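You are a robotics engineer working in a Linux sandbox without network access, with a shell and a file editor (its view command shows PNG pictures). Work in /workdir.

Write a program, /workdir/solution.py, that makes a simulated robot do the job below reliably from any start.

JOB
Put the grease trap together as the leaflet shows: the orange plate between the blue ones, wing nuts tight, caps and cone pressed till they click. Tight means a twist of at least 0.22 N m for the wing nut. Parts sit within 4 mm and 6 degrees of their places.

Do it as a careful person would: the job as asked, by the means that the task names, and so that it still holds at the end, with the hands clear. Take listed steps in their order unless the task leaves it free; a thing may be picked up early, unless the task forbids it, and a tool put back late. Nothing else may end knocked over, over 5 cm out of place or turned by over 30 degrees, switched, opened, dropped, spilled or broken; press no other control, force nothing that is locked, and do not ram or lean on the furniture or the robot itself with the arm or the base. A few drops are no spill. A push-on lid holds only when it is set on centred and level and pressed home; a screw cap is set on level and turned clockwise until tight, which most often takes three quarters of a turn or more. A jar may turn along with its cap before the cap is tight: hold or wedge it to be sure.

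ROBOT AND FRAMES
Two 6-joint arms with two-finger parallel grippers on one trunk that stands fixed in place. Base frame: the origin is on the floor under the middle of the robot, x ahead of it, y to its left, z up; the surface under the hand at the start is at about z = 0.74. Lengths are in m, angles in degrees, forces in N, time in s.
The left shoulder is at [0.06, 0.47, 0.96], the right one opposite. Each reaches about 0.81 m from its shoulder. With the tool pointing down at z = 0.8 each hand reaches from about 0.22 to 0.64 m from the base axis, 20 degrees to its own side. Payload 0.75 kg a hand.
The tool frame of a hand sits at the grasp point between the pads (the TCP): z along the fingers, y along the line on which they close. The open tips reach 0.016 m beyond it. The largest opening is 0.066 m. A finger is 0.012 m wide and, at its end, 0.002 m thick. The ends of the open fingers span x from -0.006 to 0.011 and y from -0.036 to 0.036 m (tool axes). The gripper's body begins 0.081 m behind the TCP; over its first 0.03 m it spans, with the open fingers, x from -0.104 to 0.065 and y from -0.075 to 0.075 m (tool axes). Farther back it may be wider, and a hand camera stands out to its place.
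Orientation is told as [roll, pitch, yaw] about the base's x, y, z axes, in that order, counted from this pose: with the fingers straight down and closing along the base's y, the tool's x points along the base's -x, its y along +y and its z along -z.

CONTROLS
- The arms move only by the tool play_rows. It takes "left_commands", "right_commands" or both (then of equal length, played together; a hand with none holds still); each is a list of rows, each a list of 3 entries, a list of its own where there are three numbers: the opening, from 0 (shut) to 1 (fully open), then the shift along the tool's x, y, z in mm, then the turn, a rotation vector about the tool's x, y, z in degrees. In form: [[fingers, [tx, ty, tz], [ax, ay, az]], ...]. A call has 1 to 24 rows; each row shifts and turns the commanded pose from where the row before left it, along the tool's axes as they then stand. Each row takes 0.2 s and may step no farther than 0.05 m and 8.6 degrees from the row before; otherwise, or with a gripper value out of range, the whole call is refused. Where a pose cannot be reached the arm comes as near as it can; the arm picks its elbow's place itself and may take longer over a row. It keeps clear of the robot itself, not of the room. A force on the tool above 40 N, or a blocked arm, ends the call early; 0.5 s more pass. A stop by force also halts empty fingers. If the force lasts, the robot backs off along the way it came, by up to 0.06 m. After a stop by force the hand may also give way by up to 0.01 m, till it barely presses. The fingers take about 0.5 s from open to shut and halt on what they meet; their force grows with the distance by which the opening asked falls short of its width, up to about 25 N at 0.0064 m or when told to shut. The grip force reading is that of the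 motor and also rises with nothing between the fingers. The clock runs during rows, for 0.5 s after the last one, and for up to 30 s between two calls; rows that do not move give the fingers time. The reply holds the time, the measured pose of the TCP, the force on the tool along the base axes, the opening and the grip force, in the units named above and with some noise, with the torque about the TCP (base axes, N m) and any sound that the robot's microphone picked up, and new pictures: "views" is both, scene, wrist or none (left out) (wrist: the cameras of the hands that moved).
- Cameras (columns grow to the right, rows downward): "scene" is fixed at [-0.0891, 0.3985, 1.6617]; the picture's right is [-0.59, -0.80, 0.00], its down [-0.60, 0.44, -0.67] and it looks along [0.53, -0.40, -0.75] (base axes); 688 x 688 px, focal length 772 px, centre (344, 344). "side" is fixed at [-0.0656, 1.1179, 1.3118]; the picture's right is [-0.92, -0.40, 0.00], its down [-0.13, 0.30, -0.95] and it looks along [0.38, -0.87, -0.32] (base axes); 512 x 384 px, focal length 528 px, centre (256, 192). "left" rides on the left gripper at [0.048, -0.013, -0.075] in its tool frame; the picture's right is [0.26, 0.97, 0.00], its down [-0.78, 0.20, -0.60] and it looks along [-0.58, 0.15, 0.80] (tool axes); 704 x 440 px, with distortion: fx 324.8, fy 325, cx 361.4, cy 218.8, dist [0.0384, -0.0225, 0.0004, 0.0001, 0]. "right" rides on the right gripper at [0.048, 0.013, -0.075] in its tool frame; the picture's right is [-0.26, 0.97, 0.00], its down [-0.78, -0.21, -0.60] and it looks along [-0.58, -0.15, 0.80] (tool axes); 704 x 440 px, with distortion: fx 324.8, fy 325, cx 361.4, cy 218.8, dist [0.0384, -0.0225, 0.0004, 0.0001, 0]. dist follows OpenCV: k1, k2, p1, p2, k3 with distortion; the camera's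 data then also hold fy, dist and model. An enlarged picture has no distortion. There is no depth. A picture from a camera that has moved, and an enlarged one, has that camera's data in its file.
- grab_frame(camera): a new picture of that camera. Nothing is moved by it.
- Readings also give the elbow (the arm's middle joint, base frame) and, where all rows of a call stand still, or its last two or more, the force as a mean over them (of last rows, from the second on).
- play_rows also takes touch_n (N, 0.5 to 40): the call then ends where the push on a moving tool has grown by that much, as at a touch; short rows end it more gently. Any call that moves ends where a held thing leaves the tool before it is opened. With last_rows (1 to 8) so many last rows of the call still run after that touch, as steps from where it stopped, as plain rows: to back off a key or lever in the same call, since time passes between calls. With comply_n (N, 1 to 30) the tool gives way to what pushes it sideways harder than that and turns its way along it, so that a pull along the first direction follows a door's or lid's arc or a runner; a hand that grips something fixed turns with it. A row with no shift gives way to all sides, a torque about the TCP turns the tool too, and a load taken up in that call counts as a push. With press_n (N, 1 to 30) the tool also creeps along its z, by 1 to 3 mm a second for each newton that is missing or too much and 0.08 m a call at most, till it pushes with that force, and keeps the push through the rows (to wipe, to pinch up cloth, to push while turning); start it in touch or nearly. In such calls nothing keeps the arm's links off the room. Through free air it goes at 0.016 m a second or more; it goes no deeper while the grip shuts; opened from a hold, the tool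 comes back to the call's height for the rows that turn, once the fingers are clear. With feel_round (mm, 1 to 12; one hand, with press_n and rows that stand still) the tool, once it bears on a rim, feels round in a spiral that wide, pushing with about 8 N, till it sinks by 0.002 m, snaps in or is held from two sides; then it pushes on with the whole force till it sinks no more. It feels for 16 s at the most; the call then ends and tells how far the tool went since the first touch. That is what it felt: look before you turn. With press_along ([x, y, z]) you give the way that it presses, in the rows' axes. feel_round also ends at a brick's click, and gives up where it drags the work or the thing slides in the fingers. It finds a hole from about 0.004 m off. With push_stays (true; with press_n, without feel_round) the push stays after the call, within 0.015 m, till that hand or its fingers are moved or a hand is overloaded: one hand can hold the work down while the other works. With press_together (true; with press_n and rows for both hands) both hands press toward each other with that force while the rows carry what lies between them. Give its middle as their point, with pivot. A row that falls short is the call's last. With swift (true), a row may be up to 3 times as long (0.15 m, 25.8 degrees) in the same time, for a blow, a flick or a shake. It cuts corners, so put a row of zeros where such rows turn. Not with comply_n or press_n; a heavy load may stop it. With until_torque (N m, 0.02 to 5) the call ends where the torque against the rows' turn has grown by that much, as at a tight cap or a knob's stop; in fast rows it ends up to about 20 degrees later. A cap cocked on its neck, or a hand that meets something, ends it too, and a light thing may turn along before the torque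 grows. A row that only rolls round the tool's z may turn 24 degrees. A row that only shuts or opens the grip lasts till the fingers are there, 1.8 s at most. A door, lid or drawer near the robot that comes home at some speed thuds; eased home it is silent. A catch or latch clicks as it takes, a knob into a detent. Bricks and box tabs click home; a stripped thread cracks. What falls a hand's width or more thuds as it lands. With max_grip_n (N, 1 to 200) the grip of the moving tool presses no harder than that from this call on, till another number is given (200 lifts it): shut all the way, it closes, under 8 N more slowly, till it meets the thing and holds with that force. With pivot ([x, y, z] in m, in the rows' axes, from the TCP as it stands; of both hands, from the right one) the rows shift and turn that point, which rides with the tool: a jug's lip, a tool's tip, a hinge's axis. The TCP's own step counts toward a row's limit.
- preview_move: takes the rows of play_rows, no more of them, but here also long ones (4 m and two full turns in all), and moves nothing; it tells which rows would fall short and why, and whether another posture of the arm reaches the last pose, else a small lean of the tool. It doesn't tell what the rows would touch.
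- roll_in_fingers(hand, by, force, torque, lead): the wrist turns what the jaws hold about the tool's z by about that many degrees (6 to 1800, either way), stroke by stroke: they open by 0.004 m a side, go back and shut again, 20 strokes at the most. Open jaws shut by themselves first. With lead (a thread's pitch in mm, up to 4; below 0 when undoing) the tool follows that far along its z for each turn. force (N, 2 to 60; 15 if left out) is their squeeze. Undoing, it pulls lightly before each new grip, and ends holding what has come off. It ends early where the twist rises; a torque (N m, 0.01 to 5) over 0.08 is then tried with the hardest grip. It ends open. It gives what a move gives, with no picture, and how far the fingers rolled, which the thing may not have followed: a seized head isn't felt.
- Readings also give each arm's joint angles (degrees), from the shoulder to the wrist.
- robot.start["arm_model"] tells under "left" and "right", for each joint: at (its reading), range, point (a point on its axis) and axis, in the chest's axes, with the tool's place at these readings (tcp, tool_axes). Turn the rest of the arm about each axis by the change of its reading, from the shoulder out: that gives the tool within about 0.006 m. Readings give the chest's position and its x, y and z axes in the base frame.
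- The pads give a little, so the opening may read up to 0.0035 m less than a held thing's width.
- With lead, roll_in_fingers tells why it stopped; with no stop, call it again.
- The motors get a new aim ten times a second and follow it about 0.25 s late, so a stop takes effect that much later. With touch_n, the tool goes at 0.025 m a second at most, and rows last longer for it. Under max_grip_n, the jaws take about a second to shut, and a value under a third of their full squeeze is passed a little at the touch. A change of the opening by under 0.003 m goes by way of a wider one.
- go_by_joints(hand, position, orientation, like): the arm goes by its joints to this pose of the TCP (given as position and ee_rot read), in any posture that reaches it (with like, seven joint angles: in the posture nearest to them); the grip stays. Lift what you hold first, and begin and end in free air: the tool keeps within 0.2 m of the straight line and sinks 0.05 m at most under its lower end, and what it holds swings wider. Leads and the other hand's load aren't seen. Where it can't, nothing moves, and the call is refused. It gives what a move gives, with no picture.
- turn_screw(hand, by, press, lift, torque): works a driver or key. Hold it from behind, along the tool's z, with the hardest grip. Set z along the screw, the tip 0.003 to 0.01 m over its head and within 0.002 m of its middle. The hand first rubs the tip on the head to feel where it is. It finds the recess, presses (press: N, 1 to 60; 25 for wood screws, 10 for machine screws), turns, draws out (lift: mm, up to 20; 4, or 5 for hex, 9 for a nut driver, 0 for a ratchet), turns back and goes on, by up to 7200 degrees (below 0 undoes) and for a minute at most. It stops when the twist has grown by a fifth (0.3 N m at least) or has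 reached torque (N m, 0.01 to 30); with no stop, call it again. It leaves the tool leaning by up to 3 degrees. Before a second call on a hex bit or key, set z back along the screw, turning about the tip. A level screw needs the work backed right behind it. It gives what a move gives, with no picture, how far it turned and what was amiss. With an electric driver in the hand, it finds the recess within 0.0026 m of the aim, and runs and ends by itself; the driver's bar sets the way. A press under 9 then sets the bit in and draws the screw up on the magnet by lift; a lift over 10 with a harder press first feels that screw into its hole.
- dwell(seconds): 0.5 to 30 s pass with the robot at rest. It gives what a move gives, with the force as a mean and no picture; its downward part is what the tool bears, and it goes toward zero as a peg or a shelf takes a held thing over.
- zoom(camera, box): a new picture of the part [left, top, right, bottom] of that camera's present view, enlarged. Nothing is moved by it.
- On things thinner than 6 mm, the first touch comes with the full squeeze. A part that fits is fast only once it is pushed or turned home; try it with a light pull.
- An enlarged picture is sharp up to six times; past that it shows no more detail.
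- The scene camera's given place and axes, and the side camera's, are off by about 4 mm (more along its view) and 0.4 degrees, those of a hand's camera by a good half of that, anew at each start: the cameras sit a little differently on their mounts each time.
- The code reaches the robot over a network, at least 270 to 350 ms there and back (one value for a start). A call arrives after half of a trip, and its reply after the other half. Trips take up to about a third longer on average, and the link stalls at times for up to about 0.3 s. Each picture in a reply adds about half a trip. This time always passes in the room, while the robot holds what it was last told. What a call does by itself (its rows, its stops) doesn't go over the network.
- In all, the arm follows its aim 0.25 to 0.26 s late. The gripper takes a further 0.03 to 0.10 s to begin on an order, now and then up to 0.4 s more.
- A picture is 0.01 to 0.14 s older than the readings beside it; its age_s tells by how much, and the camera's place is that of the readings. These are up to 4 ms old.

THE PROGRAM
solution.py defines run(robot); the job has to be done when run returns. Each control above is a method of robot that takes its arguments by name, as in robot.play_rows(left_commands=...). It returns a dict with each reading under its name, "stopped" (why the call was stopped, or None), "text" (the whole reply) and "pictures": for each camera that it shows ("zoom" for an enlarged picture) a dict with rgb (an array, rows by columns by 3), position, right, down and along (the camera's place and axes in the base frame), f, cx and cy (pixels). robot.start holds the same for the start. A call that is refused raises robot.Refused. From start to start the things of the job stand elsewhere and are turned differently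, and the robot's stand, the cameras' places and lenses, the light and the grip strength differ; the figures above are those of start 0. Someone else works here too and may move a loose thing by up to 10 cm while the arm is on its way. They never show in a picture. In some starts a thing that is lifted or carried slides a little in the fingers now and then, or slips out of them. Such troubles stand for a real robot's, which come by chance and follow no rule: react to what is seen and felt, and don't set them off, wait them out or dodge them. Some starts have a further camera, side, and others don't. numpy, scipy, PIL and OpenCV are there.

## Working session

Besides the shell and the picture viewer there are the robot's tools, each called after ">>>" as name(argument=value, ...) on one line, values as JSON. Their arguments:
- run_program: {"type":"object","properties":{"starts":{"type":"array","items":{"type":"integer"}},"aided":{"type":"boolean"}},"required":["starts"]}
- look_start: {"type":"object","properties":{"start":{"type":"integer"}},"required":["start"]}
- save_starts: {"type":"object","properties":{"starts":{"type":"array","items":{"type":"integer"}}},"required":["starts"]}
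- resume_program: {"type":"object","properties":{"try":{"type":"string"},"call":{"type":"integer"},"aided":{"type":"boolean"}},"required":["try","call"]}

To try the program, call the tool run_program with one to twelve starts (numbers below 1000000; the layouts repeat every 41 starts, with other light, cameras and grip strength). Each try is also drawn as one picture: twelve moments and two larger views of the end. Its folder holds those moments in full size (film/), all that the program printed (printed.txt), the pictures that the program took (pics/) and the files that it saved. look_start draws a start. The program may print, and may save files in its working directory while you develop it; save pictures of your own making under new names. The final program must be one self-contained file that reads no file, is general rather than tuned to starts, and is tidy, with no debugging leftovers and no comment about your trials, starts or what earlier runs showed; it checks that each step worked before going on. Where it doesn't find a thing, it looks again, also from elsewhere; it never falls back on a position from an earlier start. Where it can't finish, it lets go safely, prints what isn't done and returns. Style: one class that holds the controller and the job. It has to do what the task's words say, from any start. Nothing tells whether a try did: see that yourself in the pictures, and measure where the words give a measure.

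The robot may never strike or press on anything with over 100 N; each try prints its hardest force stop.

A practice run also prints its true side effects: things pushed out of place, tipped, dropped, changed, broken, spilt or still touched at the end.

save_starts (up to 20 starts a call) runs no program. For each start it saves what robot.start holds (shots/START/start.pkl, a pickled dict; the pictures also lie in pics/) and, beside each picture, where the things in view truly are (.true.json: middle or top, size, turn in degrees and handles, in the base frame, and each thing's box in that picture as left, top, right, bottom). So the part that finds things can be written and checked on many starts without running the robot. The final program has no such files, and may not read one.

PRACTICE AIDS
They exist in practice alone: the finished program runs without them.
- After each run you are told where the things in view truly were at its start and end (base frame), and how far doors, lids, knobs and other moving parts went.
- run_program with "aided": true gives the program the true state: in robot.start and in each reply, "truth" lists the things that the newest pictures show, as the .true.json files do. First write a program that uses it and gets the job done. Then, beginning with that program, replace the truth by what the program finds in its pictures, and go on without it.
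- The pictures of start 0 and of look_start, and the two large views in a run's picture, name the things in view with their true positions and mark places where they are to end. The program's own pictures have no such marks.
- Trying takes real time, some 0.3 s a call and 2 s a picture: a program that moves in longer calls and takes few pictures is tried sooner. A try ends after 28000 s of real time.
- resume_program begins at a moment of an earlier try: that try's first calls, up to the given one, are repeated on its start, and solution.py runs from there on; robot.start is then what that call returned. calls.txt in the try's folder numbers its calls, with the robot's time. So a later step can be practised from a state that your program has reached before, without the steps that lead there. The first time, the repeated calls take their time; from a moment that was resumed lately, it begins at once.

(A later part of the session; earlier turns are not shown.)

```bash
cd /workdir; cut -c1-52 runs/014_start1/log.txt | paste - <(cut -c1-100 runs/014_start5/log.txt)
```

```text
hover [-1.97 -0.6  -3.    0.06  0.31 -0.29] [ 0.02 -	hover [-0.17 -0.4  -1.7  -0.06  0.5  -0.19] [ 0.11 -0.27  0.12 -0.26 -0.21 -0.  ]
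  0 0 [ 0.23 -0.3   0.9  -0.21  0.07  0.11] [ 0.02 -	  0 0 [-0.47 -1.   -0.2  -0.04  0.3  -0.09] [ 0.21 -0.28  0.1  -0.38 -0.39 -0.  ]
  0 1 [0.03 0.7  0.4  0.17 0.22 0.31] [ 0.02 -0.09 -	  0 1 [ 0.73 -0.4  -0.6   0.13 -0.19  0.21] [ 0.29 -0.28  0.1  -0.38 -0.1   0.38]
  0 2 [ 1.23  0.    0.4   0.01 -0.1  -0.19] [ 0.02 -	  0 2 [-0.57 -0.8  -0.3  -0.13  0.19  0.11] [ 0.31 -0.28  0.04 -0.38 -0.23  0.5 ]
  1 0 [-0.23 -0.19 -1.   -0.11  0.09 -0.19] [ 0.02 -	  1 0 [ 0.07  0.51 -0.   -0.1  -0.01 -0.09] [ 0.28 -0.28  0.04 -0.38 -0.31  0.29]
  1 1 [ 0.27  0.41  0.8  -0.1  -0.01  0.21] [ 0.02 -	  1 1 [ 0.17  0.61  0.1  -0.09 -0.11 -0.09] [ 0.21 -0.28  0.12 -0.28 -0.31  0.09]
  1 2 [-1.03 -0.69 -3.3  -0.1  -0.01 -0.09] [ 0.02 -	  1 2 [-1.33  0.61 -2.6   0.1   0.01 -0.09] [ 0.12 -0.28 -0.33 -0.36  0.26 -0.06]
  2 0 [ 0.33  0.05 -1.6  -0.11  0.09  0.01] [ 0.02 -	  2 0 [ 2.53  0.35  1.1   0.01 -0.1   0.11] [ 0.17 -0.51  0.2  -0.36  0.02  0.19]
  2 1 [ 0.53  0.25  1.1   0.03 -0.2   0.01] [ 0.02 -	  2 1 [-1.07 -0.05  0.1  -0.1  -0.01  0.01] [ 0.08 -0.4   0.04 -0.33  0.03  0.08]
  2 2 [ 0.23  0.05  1.    0.01 -0.1   0.01] [ 0.02 -	  2 2 [-0.97  0.05  0.1   0.   -0.    0.01] [ 0.02 -0.29 -0.12 -0.33  0.03  0.02]
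hover [-0.45 -0.86 -1.6  -0.37  0.16  0.07] [ 0.02 -	hover [-0.35 -0.86 -0.5  -0.27  0.12 -0.23] [ 0.02 -0.36 -0.15 -0.05 -0.07 -0.31]
  0 0 [-0.25  0.74 -0.6   0.07  0.16  0.17] [ 0.02 -	  0 0 [-1.35  0.04 -0.5  -0.15  0.16  0.52] [ 0.02 -0.38 -0.14 -0.18 -0.35  0.09]
  0 1 [-0.85 -0.46  0.7   0.13  0.04 -0.18] [ 0.02 -	  0 1 [-0.65  0.14 -0.6  -0.06  0.12  0.12] [ 0.02 -0.38 -0.14 -0.22 -0.44  0.16]
  0 2 [ 0.25  1.04  0.5  -0.02  0.2   0.27] [ 0.02 -	  0 2 [ 0.35  0.84  1.3   0.18 -0.08  0.07] [ 0.02 -0.38  0.3  -0.3  -0.47  0.23]
  1 0 [ 0.49 -0.32  0.4   0.03  0.08 -0.08] [ 0.05 -	  1 0 [-0.51 -1.22 -3.7  -0.06  0.12 -0.18] [ 0.03 -0.44 -0.19 -0.41 -0.06  0.32]
  1 1 [ 0.79 -0.52 -1.2   0.06 -0.12 -0.28] [ 0.06 -	  1 1 [ 0.49  0.28  2.1   0.07  0.16 -0.13] [ 0.03 -0.44  0.19 -0.4  -0.5   0.08]
  1 2 [ 1.59  0.38  3.4   0.18 -0.08 -0.03] [ 0.09 -	  1 2 [ 0.09 -0.52 -0.6  -0.06  0.12 -0.18] [ 0.03 -0.44  0.24 -0.4  -0.72 -0.08]
  2 0 [-1.02 -0.7  -4.3  -0.31  0.04 -0.08] [ 0.01 -	  2 0 [ 1.08 -1.4  -1.9  -0.1  -0.24  0.02] [ 0.05 -0.97  0.27 -0.44 -1.08  0.15]
  2 1 [-0.82  0.3  -0.1  -0.09  0.04  0.07] [-0.04 -	  2 1 [ 1.38 -0.7   0.5   0.04 -0.4  -0.03] [ 0.01 -2.05  0.85 -0.52 -2.58  0.22]
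  2 2 [-0.02  1.1   1.7   0.06 -0.12  0.12] [-0.08 -	  2 2 [ 6.38  1.3   3.2   0.92 -1.63 -0.79] [-0.63 -5.46  2.34 -1.11 -7.86 -0.04]
```

```bash
cd /workdir && ls -la && wc -l src/* dev/*
```

```text
total 44
drwxr-xr-x  9 agent agent 4096 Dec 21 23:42 .
drwxr-xr-x 22 root  root  4096 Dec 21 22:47 ..
drwxr-xr-x  3 agent agent 4096 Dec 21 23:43 dev
drwxr-xr-x  2 agent agent 4096 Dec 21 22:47 pics
drwxr-xr-x 21 agent agent 4096 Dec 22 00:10 runs
drwxr-xr-x 62 agent agent 4096 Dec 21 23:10 shots
-rw-r--r--  1 agent agent  939 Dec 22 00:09 solution.py
drwxr-xr-x  2 agent agent 4096 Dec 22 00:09 src
drwxr-xr-x  3 agent agent 4096 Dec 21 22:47 start0
drwxr-xr-x  2 agent agent 4096 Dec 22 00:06 tmp
     16 src/0_head.py
     82 src/a_geometry.py
     96 src/b_arm.py
     61 src/c_mesh.py
     58 src/d_parts.py
    205 src/e_vision.py
    188 src/g_core.py
      0 dev/__pycache__
     36 dev/bundle.py
     28 dev/kin.py
     59 dev/lab.py
     28 dev/lib.py
     57 dev/shapes.py
    914 totalwc: dev/__pycache__: Is a directory
```

```bash
cd /workdir && cat src/0_head.py src/a_geometry.py src/b_arm.py
```

```text
"""Puts the grease trap together with two soft arms and their cameras."""
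import math
from types import SimpleNamespace as Record

import cv2
import numpy as np
from scipy.linalg import block_diag
from scipy.spatial.transform import Rotation

BENCH = 0.74
NOTHING, STEEL, GREY, WHITE, BLACK, YELLOW, BLUE, ORANGE, GREEN, RED, WOOD, PAPER = range(12)
PAINTS = np.array([(125, 125, 127), (125, 125, 123), (120, 120, 125), (230, 230, 226), (38, 38, 38),
                   (215, 175, 35), (50, 100, 190), (215, 100, 35), (60, 120, 75), (230, 55, 45), (140, 105, 65),
                   (215, 208, 195)], np.float32)


# ---------------------------------------------------------------- rigid motions

def rx(deg):
    c, s = math.cos(math.radians(deg)), math.sin(math.radians(deg))
    return np.array([[1, 0, 0], [0, c, -s], [0, s, c]])


def ry(deg):
    c, s = math.cos(math.radians(deg)), math.sin(math.radians(deg))
    return np.array([[c, 0, s], [0, 1, 0], [-s, 0, c]])


def rz(deg):
    c, s = math.cos(math.radians(deg)), math.sin(math.radians(deg))
    return np.array([[c, -s, 0], [s, c, 0], [0, 0, 1]])


def frame(at=(0, 0, 0), axes=None):
    T = np.eye(4)
    T[:3, 3] = at
    if axes is not None:
        T[:3, :3] = axes
    return T


def inv(T):
    return frame(-T[:3, :3].T @ T[:3, 3], T[:3, :3].T)


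def apply(T, points):
    return np.asarray(points, float) @ T[:3, :3].T + T[:3, 3]


def shifted(T, by):
    return frame(T[:3, 3] + by, T[:3, :3])


def rotation(vector):
    return cv2.Rodrigues(np.asarray(vector, float))[0]


def turn_of(R):
    return Rotation.from_matrix(R).as_rotvec()


def twist(step, pivot):
    """The motion that shifts by step[:3] and turns by step[3:] (radians) about the pivot."""
    R = rotation(step[3:])
    return frame(pivot - R @ pivot + step[:3], R)


def difference(A, B):
    """The shift and turn (radians), in base axes, that bring B onto A."""
    return np.r_[A[:3, 3] - B[:3, 3], turn_of(A[:3, :3] @ B[:3, :3].T)]


def blend(A, B, share):
    return twist(difference(B, A) * share, A[:3, 3]) @ A


def heading(T):
    return math.degrees(math.atan2(T[1, 0], T[0, 0]))


def lean_of(T):
    return math.degrees(math.acos(np.clip(T[2, 2], -1, 1)))


def wrap(deg, period=360.0):
    return (deg + period / 2) % period - period / 2


def spread(shift, turn):
    """Standard deviations of a pose (m, degrees; one number or one per axis) as a 6 x 6 root."""
    return np.diag(np.r_[np.broadcast_to(shift, 3), np.radians(np.broadcast_to(turn, 3))])



def carried(pose, pivot):
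    """Turns a small shift and turn in a pose's own frame into one in base axes about the pivot."""
    R = pose[:3, :3]
    return np.block([[R, np.cross(np.eye(3), pose[:3, 3] - pivot) @ R], [np.zeros((3, 3)), R]])
# ---------------------------------------------------------------- the arms

HANDS = ("left", "right")
SIDE = {"left": 1, "right": -1}
OTHER = {"left": "right", "right": "left"}
SHOULDER = {"left": np.array([0.06, 0.47, 0.96]), "right": np.array([0.06, -0.47, 0.96])}
UPPER_ARM, FOREARM, HAND_LENGTH, REACH, WIDEST = np.array([0.06, 0, 0.3]), 0.3, 0.1997, 0.592, 0.066
LIMITS = np.array([(-170, 170), (-100, 68), (4, 172), (-170, 170), (12, 123), (-171, 171)])
STIFFNESS = np.array([43, 265, 227, 10.4, 37, 10.4])
DOWN = np.diag([-1.0, 1, -1])
FLANGE = ry(90)
LOCAL_ERROR = spread(0.0008, 0.15)


def chain(hand, q):
    """The tool's pose at these joint angles (degrees), and a point on and the direction of each axis."""
    waist = rz(q[0])
    upper = waist @ ry(q[1])
    fore = upper @ ry(q[2] - 90)
    rolled = fore @ rx(q[3])
    bent = rolled @ ry(q[4])
    shoulder = SHOULDER[hand]
    elbow = shoulder + upper @ UPPER_ARM
    wrist = elbow + fore[:, 0] * FOREARM
    return Record(tool=frame(wrist + bent[:, 0] * HAND_LENGTH, bent @ rx(q[5]) @ FLANGE), links=(upper, fore, rolled),
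                  points=np.array([shoulder, shoulder, elbow, elbow, wrist, wrist]),
                  axes=np.array([waist[:, 2], upper[:, 1], fore[:, 1], fore[:, 0], bent[:, 1], bent[:, 0]]))


def wrist_of(hand, tool):
    return tool[:3, 3] - tool[:3, 2] * HAND_LENGTH - SHOULDER[hand]


def joints_for(hand, tool):
    """Joint angles with the elbow up; the arm is stretched toward a pose that lies too far."""
    wrist, upper = wrist_of(hand, tool), np.linalg.norm(UPPER_ARM)
    bend = math.acos(np.clip((wrist @ wrist - upper ** 2 - FOREARM ** 2) / (2 * upper * FOREARM), -1, 1))
    crook = math.atan2(UPPER_ARM[0], UPPER_ARM[2])
    lift = (math.atan2(math.hypot(wrist[0], wrist[1]), wrist[2]) - crook
            - math.atan2(FOREARM * math.sin(bend), upper + FOREARM * math.cos(bend)))
    waist, lift, bend = np.degrees([math.atan2(wrist[1], wrist[0]), lift, bend + crook])
    M = (rz(waist) @ ry(lift + bend - 90)).T @ tool[:3, :3] @ FLANGE.T
    return np.r_[waist, lift, bend, np.degrees([math.atan2(M[1, 0], -M[2, 0]), math.acos(np.clip(M[0, 0], -1, 1)),
                                                math.atan2(M[0, 1], M[0, 2])])]


def jacobian(arm):
    return np.c_[np.cross(arm.axes, arm.tool[:3, 3] - arm.points), arm.axes].T


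def weight_torques(arm):
    """Rough torques (N m) that the arm's own weight puts on its joints."""
    masses = ((8, (arm.points[1] + arm.points[2]) / 2, 2), (7, (arm.points[2] + arm.points[4]) / 2, 3),
              (9, apply(arm.tool, [-0.015, 0, -0.1]), 6))
    return sum(np.sum(arm.axes * np.cross(at - arm.points, [0, 0, -weight]), 1) * (np.arange(6) < carried)
               for weight, at, carried in masses)


def attitude(azimuth, tilt=0.0):
    """Tool axes with the fingers closing level, across `azimuth`, and their tips swung out along it."""
    return rz(azimuth) @ ry(-tilt) @ DOWN


def drawn_in(hand, tool, reach=0.603):
    """The pose, drawn level toward the shoulder if it lies too far."""
    wrist = wrist_of(hand, tool)
    far, most = math.hypot(wrist[0], wrist[1]), math.sqrt(max(reach ** 2 - wrist[2] ** 2, 0.01))
    return shifted(tool, wrist * [1, 1, 0] * min(most / far - 1, 0))


def corners(x, y, z):
    return np.array([(a, b, c) for a in x for b in y for c in z]) / 1000


def finger_pieces(opening):
    """Both fingers as convex pieces in the tool's frame: the blades first, then their roots."""
    blade = np.vstack([corners((-27.5, 24.4), (7, 33), [-59]), corners((-1.3, 8.7), (0, 0.8), [16.5])])
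    knuckle = np.vstack([corners([17.6 + 10 * math.cos(a)], (7, 27), [-48.8 + 10 * math.sin(a)])
                         for a in np.radians(np.arange(-30, 151, 30))])
    return [(piece + [0, opening / 2, 0]) * [1, k, 1]
            for piece in (blade, knuckle, corners((-28, 21.5), (7, 27), (-74, -48))) for k in (1, -1)]


def body_pieces(hand):
    """The gripper's rail, its two camera housings and its motor, in the tool's frame."""
    return [corners((-33, 33), (-75, 75), (-112, -78)), corners((-108, -30), (-26, 26), (-145, -85)),
            corners((28, 68), np.array([-35, 9]) * SIDE[hand], (-108, -66)), corners((-32, 32), (-34, 34), (-220, -110))]


def link_pieces(arm):
    """The upper arm and forearm as boxes in the base frame."""
    upper, fore, rolled = arm.links
    return [apply(frame(arm.points[1], upper), corners((-30, 30), (-55, 55), (-90, 330))),
            apply(frame(arm.points[2], upper), corners((-90, 30), (-55, 55), (-32, 32))),
            apply(frame(arm.points[2], fore), corners((-25, 200), (-52, 52), (-30, 30))),
            apply(frame(arm.points[4], rolled), corners((-120, 20), (-36, 36), (-28, 28)))]
```

```bash
cd /workdir && cat src/c_mesh.py src/d_parts.py
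```

```text
# ---------------------------------------------------------------- meshes (given in mm)

def loft(rings, paint):
    """A closed solid through rings of points that run anticlockwise about the way they are stacked."""
    rings = np.array(rings, float) / 1000
    m, n = rings.shape[:2]
    faces = []
    for i in range(m - 1):
        for j in range(n):
            a, b = i * n + j, i * n + (j + 1) % n
            faces += [(a, b, b + n), (a, b + n, a + n)]
    top = (m - 1) * n
    for j in range(1, n - 1):
        faces += [(0, j + 1, j), (top, top + j, top + j + 1)]
    return rings.reshape(-1, 3), np.array(faces), paint


def prism(outline, axis, low, high, paint):
    """A convex outline over the two axes that follow `axis`, drawn out along it."""
    outline = np.array(outline, float)
    if cv2.contourArea(outline.astype(np.float32), True) < 0:
        outline = outline[::-1]
    rings = [np.roll(np.c_[np.full(len(outline), h), outline], axis, 1) for h in sorted((low, high))]
    return loft(rings, paint)


def slab(x, y, z, paint):
    return prism([(x[0], y[0]), (x[1], y[0]), (x[1], y[1]), (x[0], y[1])], 2, *z, paint)


def lathe(profile, paint, x=0.0, sides=32):
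    """A round solid about an upright axis; the (radius, height) profile runs up outside, down inside."""
    a = np.arange(sides) * 2 * np.pi / sides
    return loft([np.c_[x + r * np.cos(a), r * np.sin(a), np.full(sides, z)] for r, z in profile], paint)


def tub(profile, paint):
    """A box with round corners through (half length, half width, corner radius, height) rings."""
    a = np.radians(np.repeat([0, 90, 180, 270], 4) + np.tile([0, 30, 60, 90], 4))
    sx, sy = np.repeat([1, -1, -1, 1], 4), np.repeat([1, 1, -1, -1], 4)
    return loft([np.c_[sx * (x - r) + r * np.cos(a), sy * (y - r) + r * np.sin(a), np.full(16, z)]
                 for x, y, r, z in profile], paint)


def mesh(*solids):
    """Joins solids, and lists their edges with the two faces that meet in each."""
    starts = np.cumsum([0] + [len(s[0]) for s in solids])
    points = np.vstack([s[0] for s in solids])
    faces = np.vstack([s[1] + k for s, k in zip(solids, starts)])
    paints = np.concatenate([np.full(len(s[1]), s[2]) for s in solids])
    corner = points[faces]
    normals = np.cross(corner[:, 1] - corner[:, 0], corner[:, 2] - corner[:, 0])
    normals /= np.linalg.norm(normals, axis=1, keepdims=True) + 1e-15
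    ends = np.sort(np.stack([faces, np.roll(faces, -1, 1)], 2).reshape(-1, 2), 1)
    order = np.lexsort(ends.T)
    ends, beside = ends[order][::2], (order // 3).reshape(-1, 2)
    bend = np.sum(normals[beside[:, 0]] * normals[beside[:, 1]], 1)
    real = bend < 0.9999
    return Record(points=points, faces=faces, paints=paints, normals=normals,
                  ends=ends[real], beside=beside[real], sharp=bend[real] < 0.8)

# ---------------------------------------------------------------- the parts (mm, origin under the middle)

SLOTS = {"baffle in": -45, "weir": 5, "baffle out": 55}
RIM, FLOOR, LEDGE, STUD, SOCKET, INLET = 119, 9.5, 44.5, 152, 98, -93


def tank_mesh():
    bead = [(132.5 + 1.5 * math.cos(a), 73.5 + 1.5 * math.cos(a), 2.5 + 1.5 * math.cos(a), 117.2 + 1.5 * math.sin(a))
            for a in np.radians(np.arange(0, 181, 36))]
    spout = [(15 * math.cos(a), 31.5 + 15 * math.sin(a)) for a in np.radians(np.arange(0, 360, 18))]
    solids = [tub([(133, 74, 3, 0), (134, 75, 4, 1), *bead, (131, 72, 1, FLOOR)], STEEL),
              lathe([(21, FLOOR), (21, 31), (18.8, 31), (16.4, 28.6), (16.4, 10)], WHITE, SOCKET),
              slab((-115, 115), (-75.1, -74), (56.4, 92.7), PAPER), prism(spout, 0, 134, 163, STEEL)]
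    for k in (-1, 1):
        solids += [slab((134 * k, 167.8 * k), (-29.8, 29.8), (116, RIM), STEEL),
                   lathe([(3.4, RIM), (3.4, 136.4), (2.4, 137.4)], STEEL, STUD * k, 12),
                   slab((-131, -53.5), (59.5 * k, 72 * k), (40.6, LEDGE), STEEL)]
        solids += [prism([(FLOOR, x + 2.3 * m), (108.6, x + 2.3 * m), (115.2, x + 5.9 * m), (115.2, x + 8.5 * m),
                          (FLOOR, x + 8.5 * m)], 1, 65 * k, 72 * k, STEEL) for x in SLOTS.values() for m in (-1, 1)]
    return mesh(*solids)


def collars():
    return [lathe([(13, 4), (13, 15.5), (8.5, 15.5), (8.5, 4.1)], GREEN, SOCKET),
            lathe([(20.2, 4), (20.2, 17.5), (18, 17.5), (16.5, 15.8), (16.5, 4.1)], GREEN, INLET)]


def plate_mesh(paint, *panes):
    return mesh(slab((-5.7, 5.7), (-20.6, 20.6), (85.5, 105), paint),
                *[slab((-1.5, 1.5), y, z, paint) for y, z in panes])


def nut_mesh():
    wing = [(2, 8.5), (12.6, 20.8), (22, 20.5), (23.8, 15.4), (14, 6.9)]
    return mesh(lathe([(9.5, 0), (9.5, 15), (4.2, 15), (4.2, 1)], BLACK, sides=24),
                *[prism([(z, x * k) for z, x in wing], 1, -2.7, 2.7, BLACK) for k in (-1, 1)])


SHAPES = {
    "tank": tank_mesh(),
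    "lid": mesh(slab((-168, 168), (-77, 77), (0, 4), GREEN), slab((-34.8, 34.8), (-6.7, 6.7), (4, 31), GREEN),
                *collars()),
    "basket": mesh(tub([(35.8, 68.8, 5, 0), (35.8, 68.8, 5, 58), (33.4, 66.4, 2, 58), (33.4, 66.4, 2, 3)], YELLOW),
                   slab((-34, 34), (-6, 6), (50, 65.5), YELLOW)),
    "baffle": plate_mesh(BLUE, ((-70.7, 70.7), (25, 104.8)), ((-70.7, -57), (0, 25)), ((57, 70.7), (0, 25))),
    "weir": plate_mesh(ORANGE, ((-70.6, 70.6), (0, 70)), ((-70.6, -56.6), (70, 105)), ((56.6, 70.6), (70, 105)),
                       ((-20, 20), (70, 85.5))),
    "pipe": mesh(lathe([(14.8, 0), (16, 1.2), (16, 68), (19.6, 68), (19.6, 73), (16, 73), (16, 83.8), (14.8, 85),
                        (12.4, 85), (12.4, 1)], WHITE)),
    "cap": mesh(lathe([(20.4, 0), (20.4, 15), (19.1, 16.3)], RED)),
    "vent": mesh(lathe([(18.1, 0), (18.1, 15), (16.2, 16.9)], BLACK)),
    "cone": mesh(lathe([(14.6, 0), (15.8, 1.2), (15.8, 24.4), (26, 37.5), (26, 56), (22.5, 56), (22.5, 38.5),
                        (12, 24.4), (12, 1)], GREY)),
    "nut": nut_mesh(),
    "rack": mesh(slab((-80, 80), (-75, 75), (0, 7.5), WOOD),
                 *[slab((x + 2 * m, x + 8 * m), (52 * k, 74 * k), (7.5, 54.5), WOOD)
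                   for x in (-55, 0, 55) for m in (-1, 1) for k in (-1, 1)]),
}
```

```bash
cd /workdir && cat src/e_vision.py
```

```text
# ---------------------------------------------------------------- pictures

def view_of(picture):
    """A picture without distortion, as log colours, with its camera's pose and lens."""
    axes = np.column_stack([picture["right"], picture["down"], picture["along"]])
    rgb = np.ascontiguousarray(picture["rgb"])
    return Record(rgb=rgb, smooth=cv2.GaussianBlur(rgb.astype(np.float32), (0, 0), 0.8),
                  pose=frame(picture["position"], Rotation.from_matrix(axes).as_matrix()),
                  f=float(picture["f"]), centre=np.array([picture["cx"], picture["cy"]]) - 0.5,
                  size=np.array(rgb.shape[1::-1]), blind=np.zeros(rgb.shape[:2], np.uint8))


def project(view, points):
    local = apply(inv(view.pose), points)
    return local[..., :2] / np.maximum(local[..., 2:], 1e-3) * view.f + view.centre


def blot(view, pieces, margin):
    """Marks as blind what lies behind convex pieces, given by their corners."""
    cover = np.zeros_like(view.blind)
    for corners in pieces:
        depth = apply(inv(view.pose), corners)[:, 2] - 0.004
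        i, j = np.nonzero((depth[:, None] > 0) & (depth <= 0))
        cuts = corners[i] + (corners[j] - corners[i]) * (depth[i] / (depth[i] - depth[j]))[:, None]
        if depth.max() > 0:
            pixels = np.clip(project(view, np.vstack([corners[depth > 0], cuts])), -3e4, 3e4)
            cv2.fillConvexPoly(cover, cv2.convexHull(np.rint(pixels).astype(np.int32)), 1)
    view.blind |= cv2.dilate(cover, np.ones((2 * margin + 1,) * 2, np.uint8))


def ground(view, pixel, height):
    """Where the ray through a pixel meets a level plane."""
    ray = view.pose[:3, :3] @ np.r_[(np.asarray(pixel) - view.centre) / view.f, 1]
    return view.pose[:3, 3] + ray * (height - view.pose[2, 3]) / min(ray[2], -1e-3)


def cast(view, bodies, pixels):
    """Depth, paint, normal and body of the first surface behind each pixel."""
    rays = np.c_[(pixels - view.centre) / view.f, np.ones(len(pixels))].astype(np.float32)
    hit = Record(depth=np.full(len(rays), np.inf), paint=np.full(len(rays), NOTHING),
                 normal=np.zeros((len(rays), 3)), body=np.full(len(rays), -1))
    for number, (shape, pose) in enumerate(bodies):
        T = inv(view.pose) @ pose
        points = apply(T, shape.points)
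        near = np.arange(len(rays))
        if points[:, 2].min() > 0:
            flat = points[:, :2] / points[:, 2:]
            near = near[((rays[:, :2] >= flat.min(0)) & (rays[:, :2] <= flat.max(0))).all(1)]
        if not len(near):
            continue
        corner = points[shape.faces]
        sides = np.cross(corner, np.roll(corner, -1, 1))
        volume = np.sum(sides[:, 0] * corner[:, 2], 1)
        front = np.flatnonzero(volume < 0)
        sides = sides[front]
        planes = sides.astype(np.float32)
        inside = rays[near] @ planes[:, 0].T <= 0
        inside &= rays[near] @ planes[:, 1].T <= 0
        i, j = np.nonzero(inside)
        i = near[i]
        third = np.sum(rays[i] * planes[j, 2], 1) <= 0
        i, j = i[third], j[third]
        depth = volume[front[j]] / np.minimum(np.sum(rays[i] * sides[j].sum(1), 1), -1e-15)
        order = np.argsort(-depth)
        order = order[depth[order] < hit.depth[i[order]]]
        i, face = i[order], front[j[order]]
        hit.depth[i], hit.paint[i], hit.body[i] = depth[order], shape.paints[face], number
        hit.normal[i] = shape.normals[face] @ T[:3, :3].T
    return hit


def contour(view, shape, pose, others=(), count=500):
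    """Points on the edges of a shape that the view shows, with the paint on either side."""
    points = apply(pose, shape.points)
    eye = view.pose[:3, 3]
    normals = shape.normals @ pose[:3, :3].T
    facing = np.sum(normals * (eye - points[shape.faces[:, 0]]), 1) > 0
    one, two = facing[shape.beside].T
    depth = (points - eye) @ view.pose[:3, 2]
    edges = np.flatnonzero(((one != two) | (one & shape.sharp)) & (depth[shape.ends].min(1) > 0.01))
    a, b = (project(view, points[shape.ends[edges, k]]) for k in (0, 1))
    length = np.linalg.norm(b - a, axis=1) + 1e-9
    shown = length * ((np.maximum(a, b) > 0) & (np.minimum(a, b) < view.size)).all(1)
    total = np.cumsum(shown)
    marks = np.arange(1.0, total[-1] if len(total) else 0, max(3.0, np.minimum(shown, 700).sum() / (2 * count)))
    k = np.searchsorted(total, marks)
    share = (total[k] - marks) / length[k]
    ends = shape.ends[edges[k]]
    share = share / depth[ends[:, 1]] / (share / depth[ends[:, 1]] + (1 - share) / depth[ends[:, 0]])
    at = points[ends[:, 0]] + share[:, None] * (points[ends[:, 1]] - points[ends[:, 0]])
    pixel, across = project(view, at), (b - a)[k, ::-1] * [1, -1] / length[k, None]
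    within = np.flatnonzero(((pixel > 4) & (pixel < view.size - 5)).all(1))
    within = within[view.blind[tuple(pixel[within].astype(int).T[::-1])] == 0]
    at, pixel, across, ends, share = (v[within] for v in (at, pixel, across, ends, share))
    hit = cast(view, [(shape, pose), *others], np.vstack([pixel - 0.6 * across, pixel + 0.6 * across]))
    n, own = len(at), (at - eye) @ view.pose[:3, 2]
    depth, paint, body = hit.depth.reshape(2, n), hit.paint.reshape(2, n), hit.body.reshape(2, n)
    slack = 0.0005 + 4 * own / view.f
    seen = (depth > own - slack).all(0) & (body == 0).any(0)
    flush = ((np.sum(hit.normal[:n] * hit.normal[n:], 1) > 0.9) & (paint[0] == paint[1])
             & (depth < own + 3 * slack).all(0))
    keep = seen & ~flush
    return Record(at=at[keep], pixel=pixel[keep], across=across[keep], paint=paint[:, keep],
                  ends=ends[keep], share=share[keep])


def colours(rgb):
    """Log brightness and two log colour ratios."""
    r, g, b = np.moveaxis(np.log(np.asarray(rgb, np.float32) + 12), -1, 0)
    return np.stack([np.log(np.sum(rgb, -1) / 3 + 12), (r - g) * 0.707, (r + g - 2 * b) * 0.408], -1)


def crossings(view, line, reach):
    """For each contour point, the offsets (px) and merits of the picture's edges that cross its normal."""
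    steps = np.arange(-reach - 2, reach + 3, dtype=np.float32)
    along = line.across[:, ::-1] * [1, -1]
    rgb = 0
    for side in (-2, 0, 2):
        grid = (line.pixel + side * along)[:, None] + steps[None, :, None] * line.across[:, None]
        rgb = rgb + cv2.remap(view.smooth, grid.astype(np.float32), None, cv2.INTER_LINEAR,
                              borderMode=cv2.BORDER_REPLICATE) / 3
    slope, level = rgb[:, 2:] - rgb[:, :-2], (rgb[:, 2:] + rgb[:, :-2]) / 2
    change = colours(level + slope / 2) - colours(level - slope / 2)
    expected = colours(PAINTS[line.paint[1]]) - colours(PAINTS[line.paint[0]])
    hue = np.linalg.norm(expected[:, 1:], axis=1)[:, None]
    tint = np.maximum(np.einsum("nlc,nc->nl", change[..., 1:], expected[:, 1:]) / (hue + 1e-6), 0)
    light = change[..., 0]
    grey = np.where(np.abs(expected[:, :1]) > 0.45, np.maximum(light * np.sign(expected[:, :1]), 0), np.abs(light))
    strength = np.where(hue > 0.25, tint + np.minimum(np.abs(light), 3 * tint), grey)
    steepness = np.linalg.norm(slope, axis=2)
    low, mid, high = steepness[:, :-2], steepness[:, 1:-1], steepness[:, 2:]
    merit = np.where((mid > low) & (mid >= high), strength[:, 1:-1], 0)
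    grid = (line.pixel[:, None] + steps[None, 2:-2, None] * line.across[:, None]).astype(np.float32)
    merit[cv2.remap(view.blind, grid, None, cv2.INTER_NEAREST) > 0] = 0
    offset = steps[2:-2] + np.clip((high - low) / (2 * (2 * mid - low - high) + 1e-9), -0.5, 0.5)
    merit = merit ** 2 / (merit ** 2 + np.where(hue > 0.25, 0.15, 0.07) ** 2)
    return offset, merit


def leverage(view, line, pivot):
    """Pixels that each contour point moves along its normal for a shift and turn about the pivot."""
    local = apply(inv(view.pose), line.at)
    pull = np.c_[line.across, -np.sum(line.across * local[:, :2], 1) / local[:, 2]] * view.f / local[:, 2:]
    pull = pull @ view.pose[:3, :3].T
    return np.c_[pull, np.cross(line.at - pivot, pull)]


def scatter_search(gain, merit, start, width):
    """The best of many trial steps, drawn ever closer round the leading ones."""
    random = np.random.default_rng(0)
    pick = np.linspace(0, len(gain) - 1, min(len(gain), 350)).astype(int)
    gain, reach = gain[pick], merit.shape[1] // 2
    trials = random.standard_normal((2500, len(start))) * width
    trials[0] = 0
    scale = max(np.sqrt(np.mean(np.sum(gain ** 2, 1))) * width, 1.0)
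    shape = np.linalg.cholesky(np.linalg.inv(gain.T @ gain / len(gain) + np.eye(len(start)) * (scale / width) ** 2 / 9))
    for blur in np.geomspace(max(scale / 5, 1.5), 1.2, 5):
        span = int(2.5 * blur)
        table = np.zeros((len(pick), 2 * (reach + span) + 3), np.float32)
        for k in range(-span, span + 1):
            part = table[:, 1 + span + k:1 + span + k + merit.shape[1]]
            np.maximum(part, merit[pick] * math.exp(-0.5 * (k / blur) ** 2), out=part)
        column = np.clip(np.rint(trials @ gain.T).astype(int) + reach + span + 1, 0, table.shape[1] - 1)
        score = table[np.arange(len(pick)), column].mean(1) - 0.004 * np.sum((start + trials) ** 2, 1)
        best = trials[np.argsort(-score)[:40]]
        trials = np.vstack([best, np.repeat(best, 30, 0) + random.standard_normal((1200, len(start))) @ shape.T * blur * 0.7])
    return best[0]


def fit(views, shape, guess, root, others=(), pivot=None, rounds=3):
    """The pose near `guess` at which the shape's edges lie on those of the pictures.

    `root` is the root of the guess's covariance about the pivot. The result holds the pose, the share
    of edge points that found an edge (match), their number, and what the pictures tell (information).
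    """
    pivot = guess[:3, 3] if pivot is None else pivot
    root = root[:, np.abs(root).sum(0) > 0]
    z = np.zeros(root.shape[1])
    result = Record(pose=guess, match=0.0, count=0, information=np.zeros((6, 6)), step=np.zeros(6))
    for stage in range(rounds):
        pose = twist(root @ z, pivot) @ guess
        lines = [(v, contour(v, shape, pose, others)) for v in views]
        lines = [(v, line) for v, line in lines if len(line.at)]
        if sum(len(line.at) for _, line in lines) < 12:
            return result
        lever = np.vstack([leverage(v, line, pivot + root[:3] @ z) for v, line in lines])
        gain = lever @ root
        width = 1.0 if stage == 0 else 0.25
        search = stage < rounds - 1
        reach = int(np.clip(2.6 * width * np.sqrt(np.mean(np.sum(gain ** 2, 1))), 6, 110)) if search else 6
        offset, merit = (np.vstack(v) for v in zip(*[crossings(v, line, reach) for v, line in lines]))
        step = scatter_search(gain, merit, z, width) if search else np.zeros_like(z)
        rows = np.arange(len(gain))
        for blur in (2.0, 1.6, 1.3, 1.1, 1.0, 1.0):
            miss = offset - (gain @ step)[:, None]
            vote = merit * np.exp(-0.5 * (miss / (1.3 * blur)) ** 2)
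            best = vote.argmax(1)
            weight = vote[rows, best] / (0.6 ** 2 * max(1.0, len(gain) / 100))
            normal = gain.T * weight @ gain + np.eye(len(z))
            step = step + np.linalg.solve(normal, gain.T @ (weight * miss[rows, best]) - (z + step))
        z = z + step
        result = Record(pose=twist(root @ z, pivot) @ guess, match=float(vote[rows, best].mean()), count=len(gain),
                        information=lever.T * weight @ lever, step=root @ z)
    return result
```

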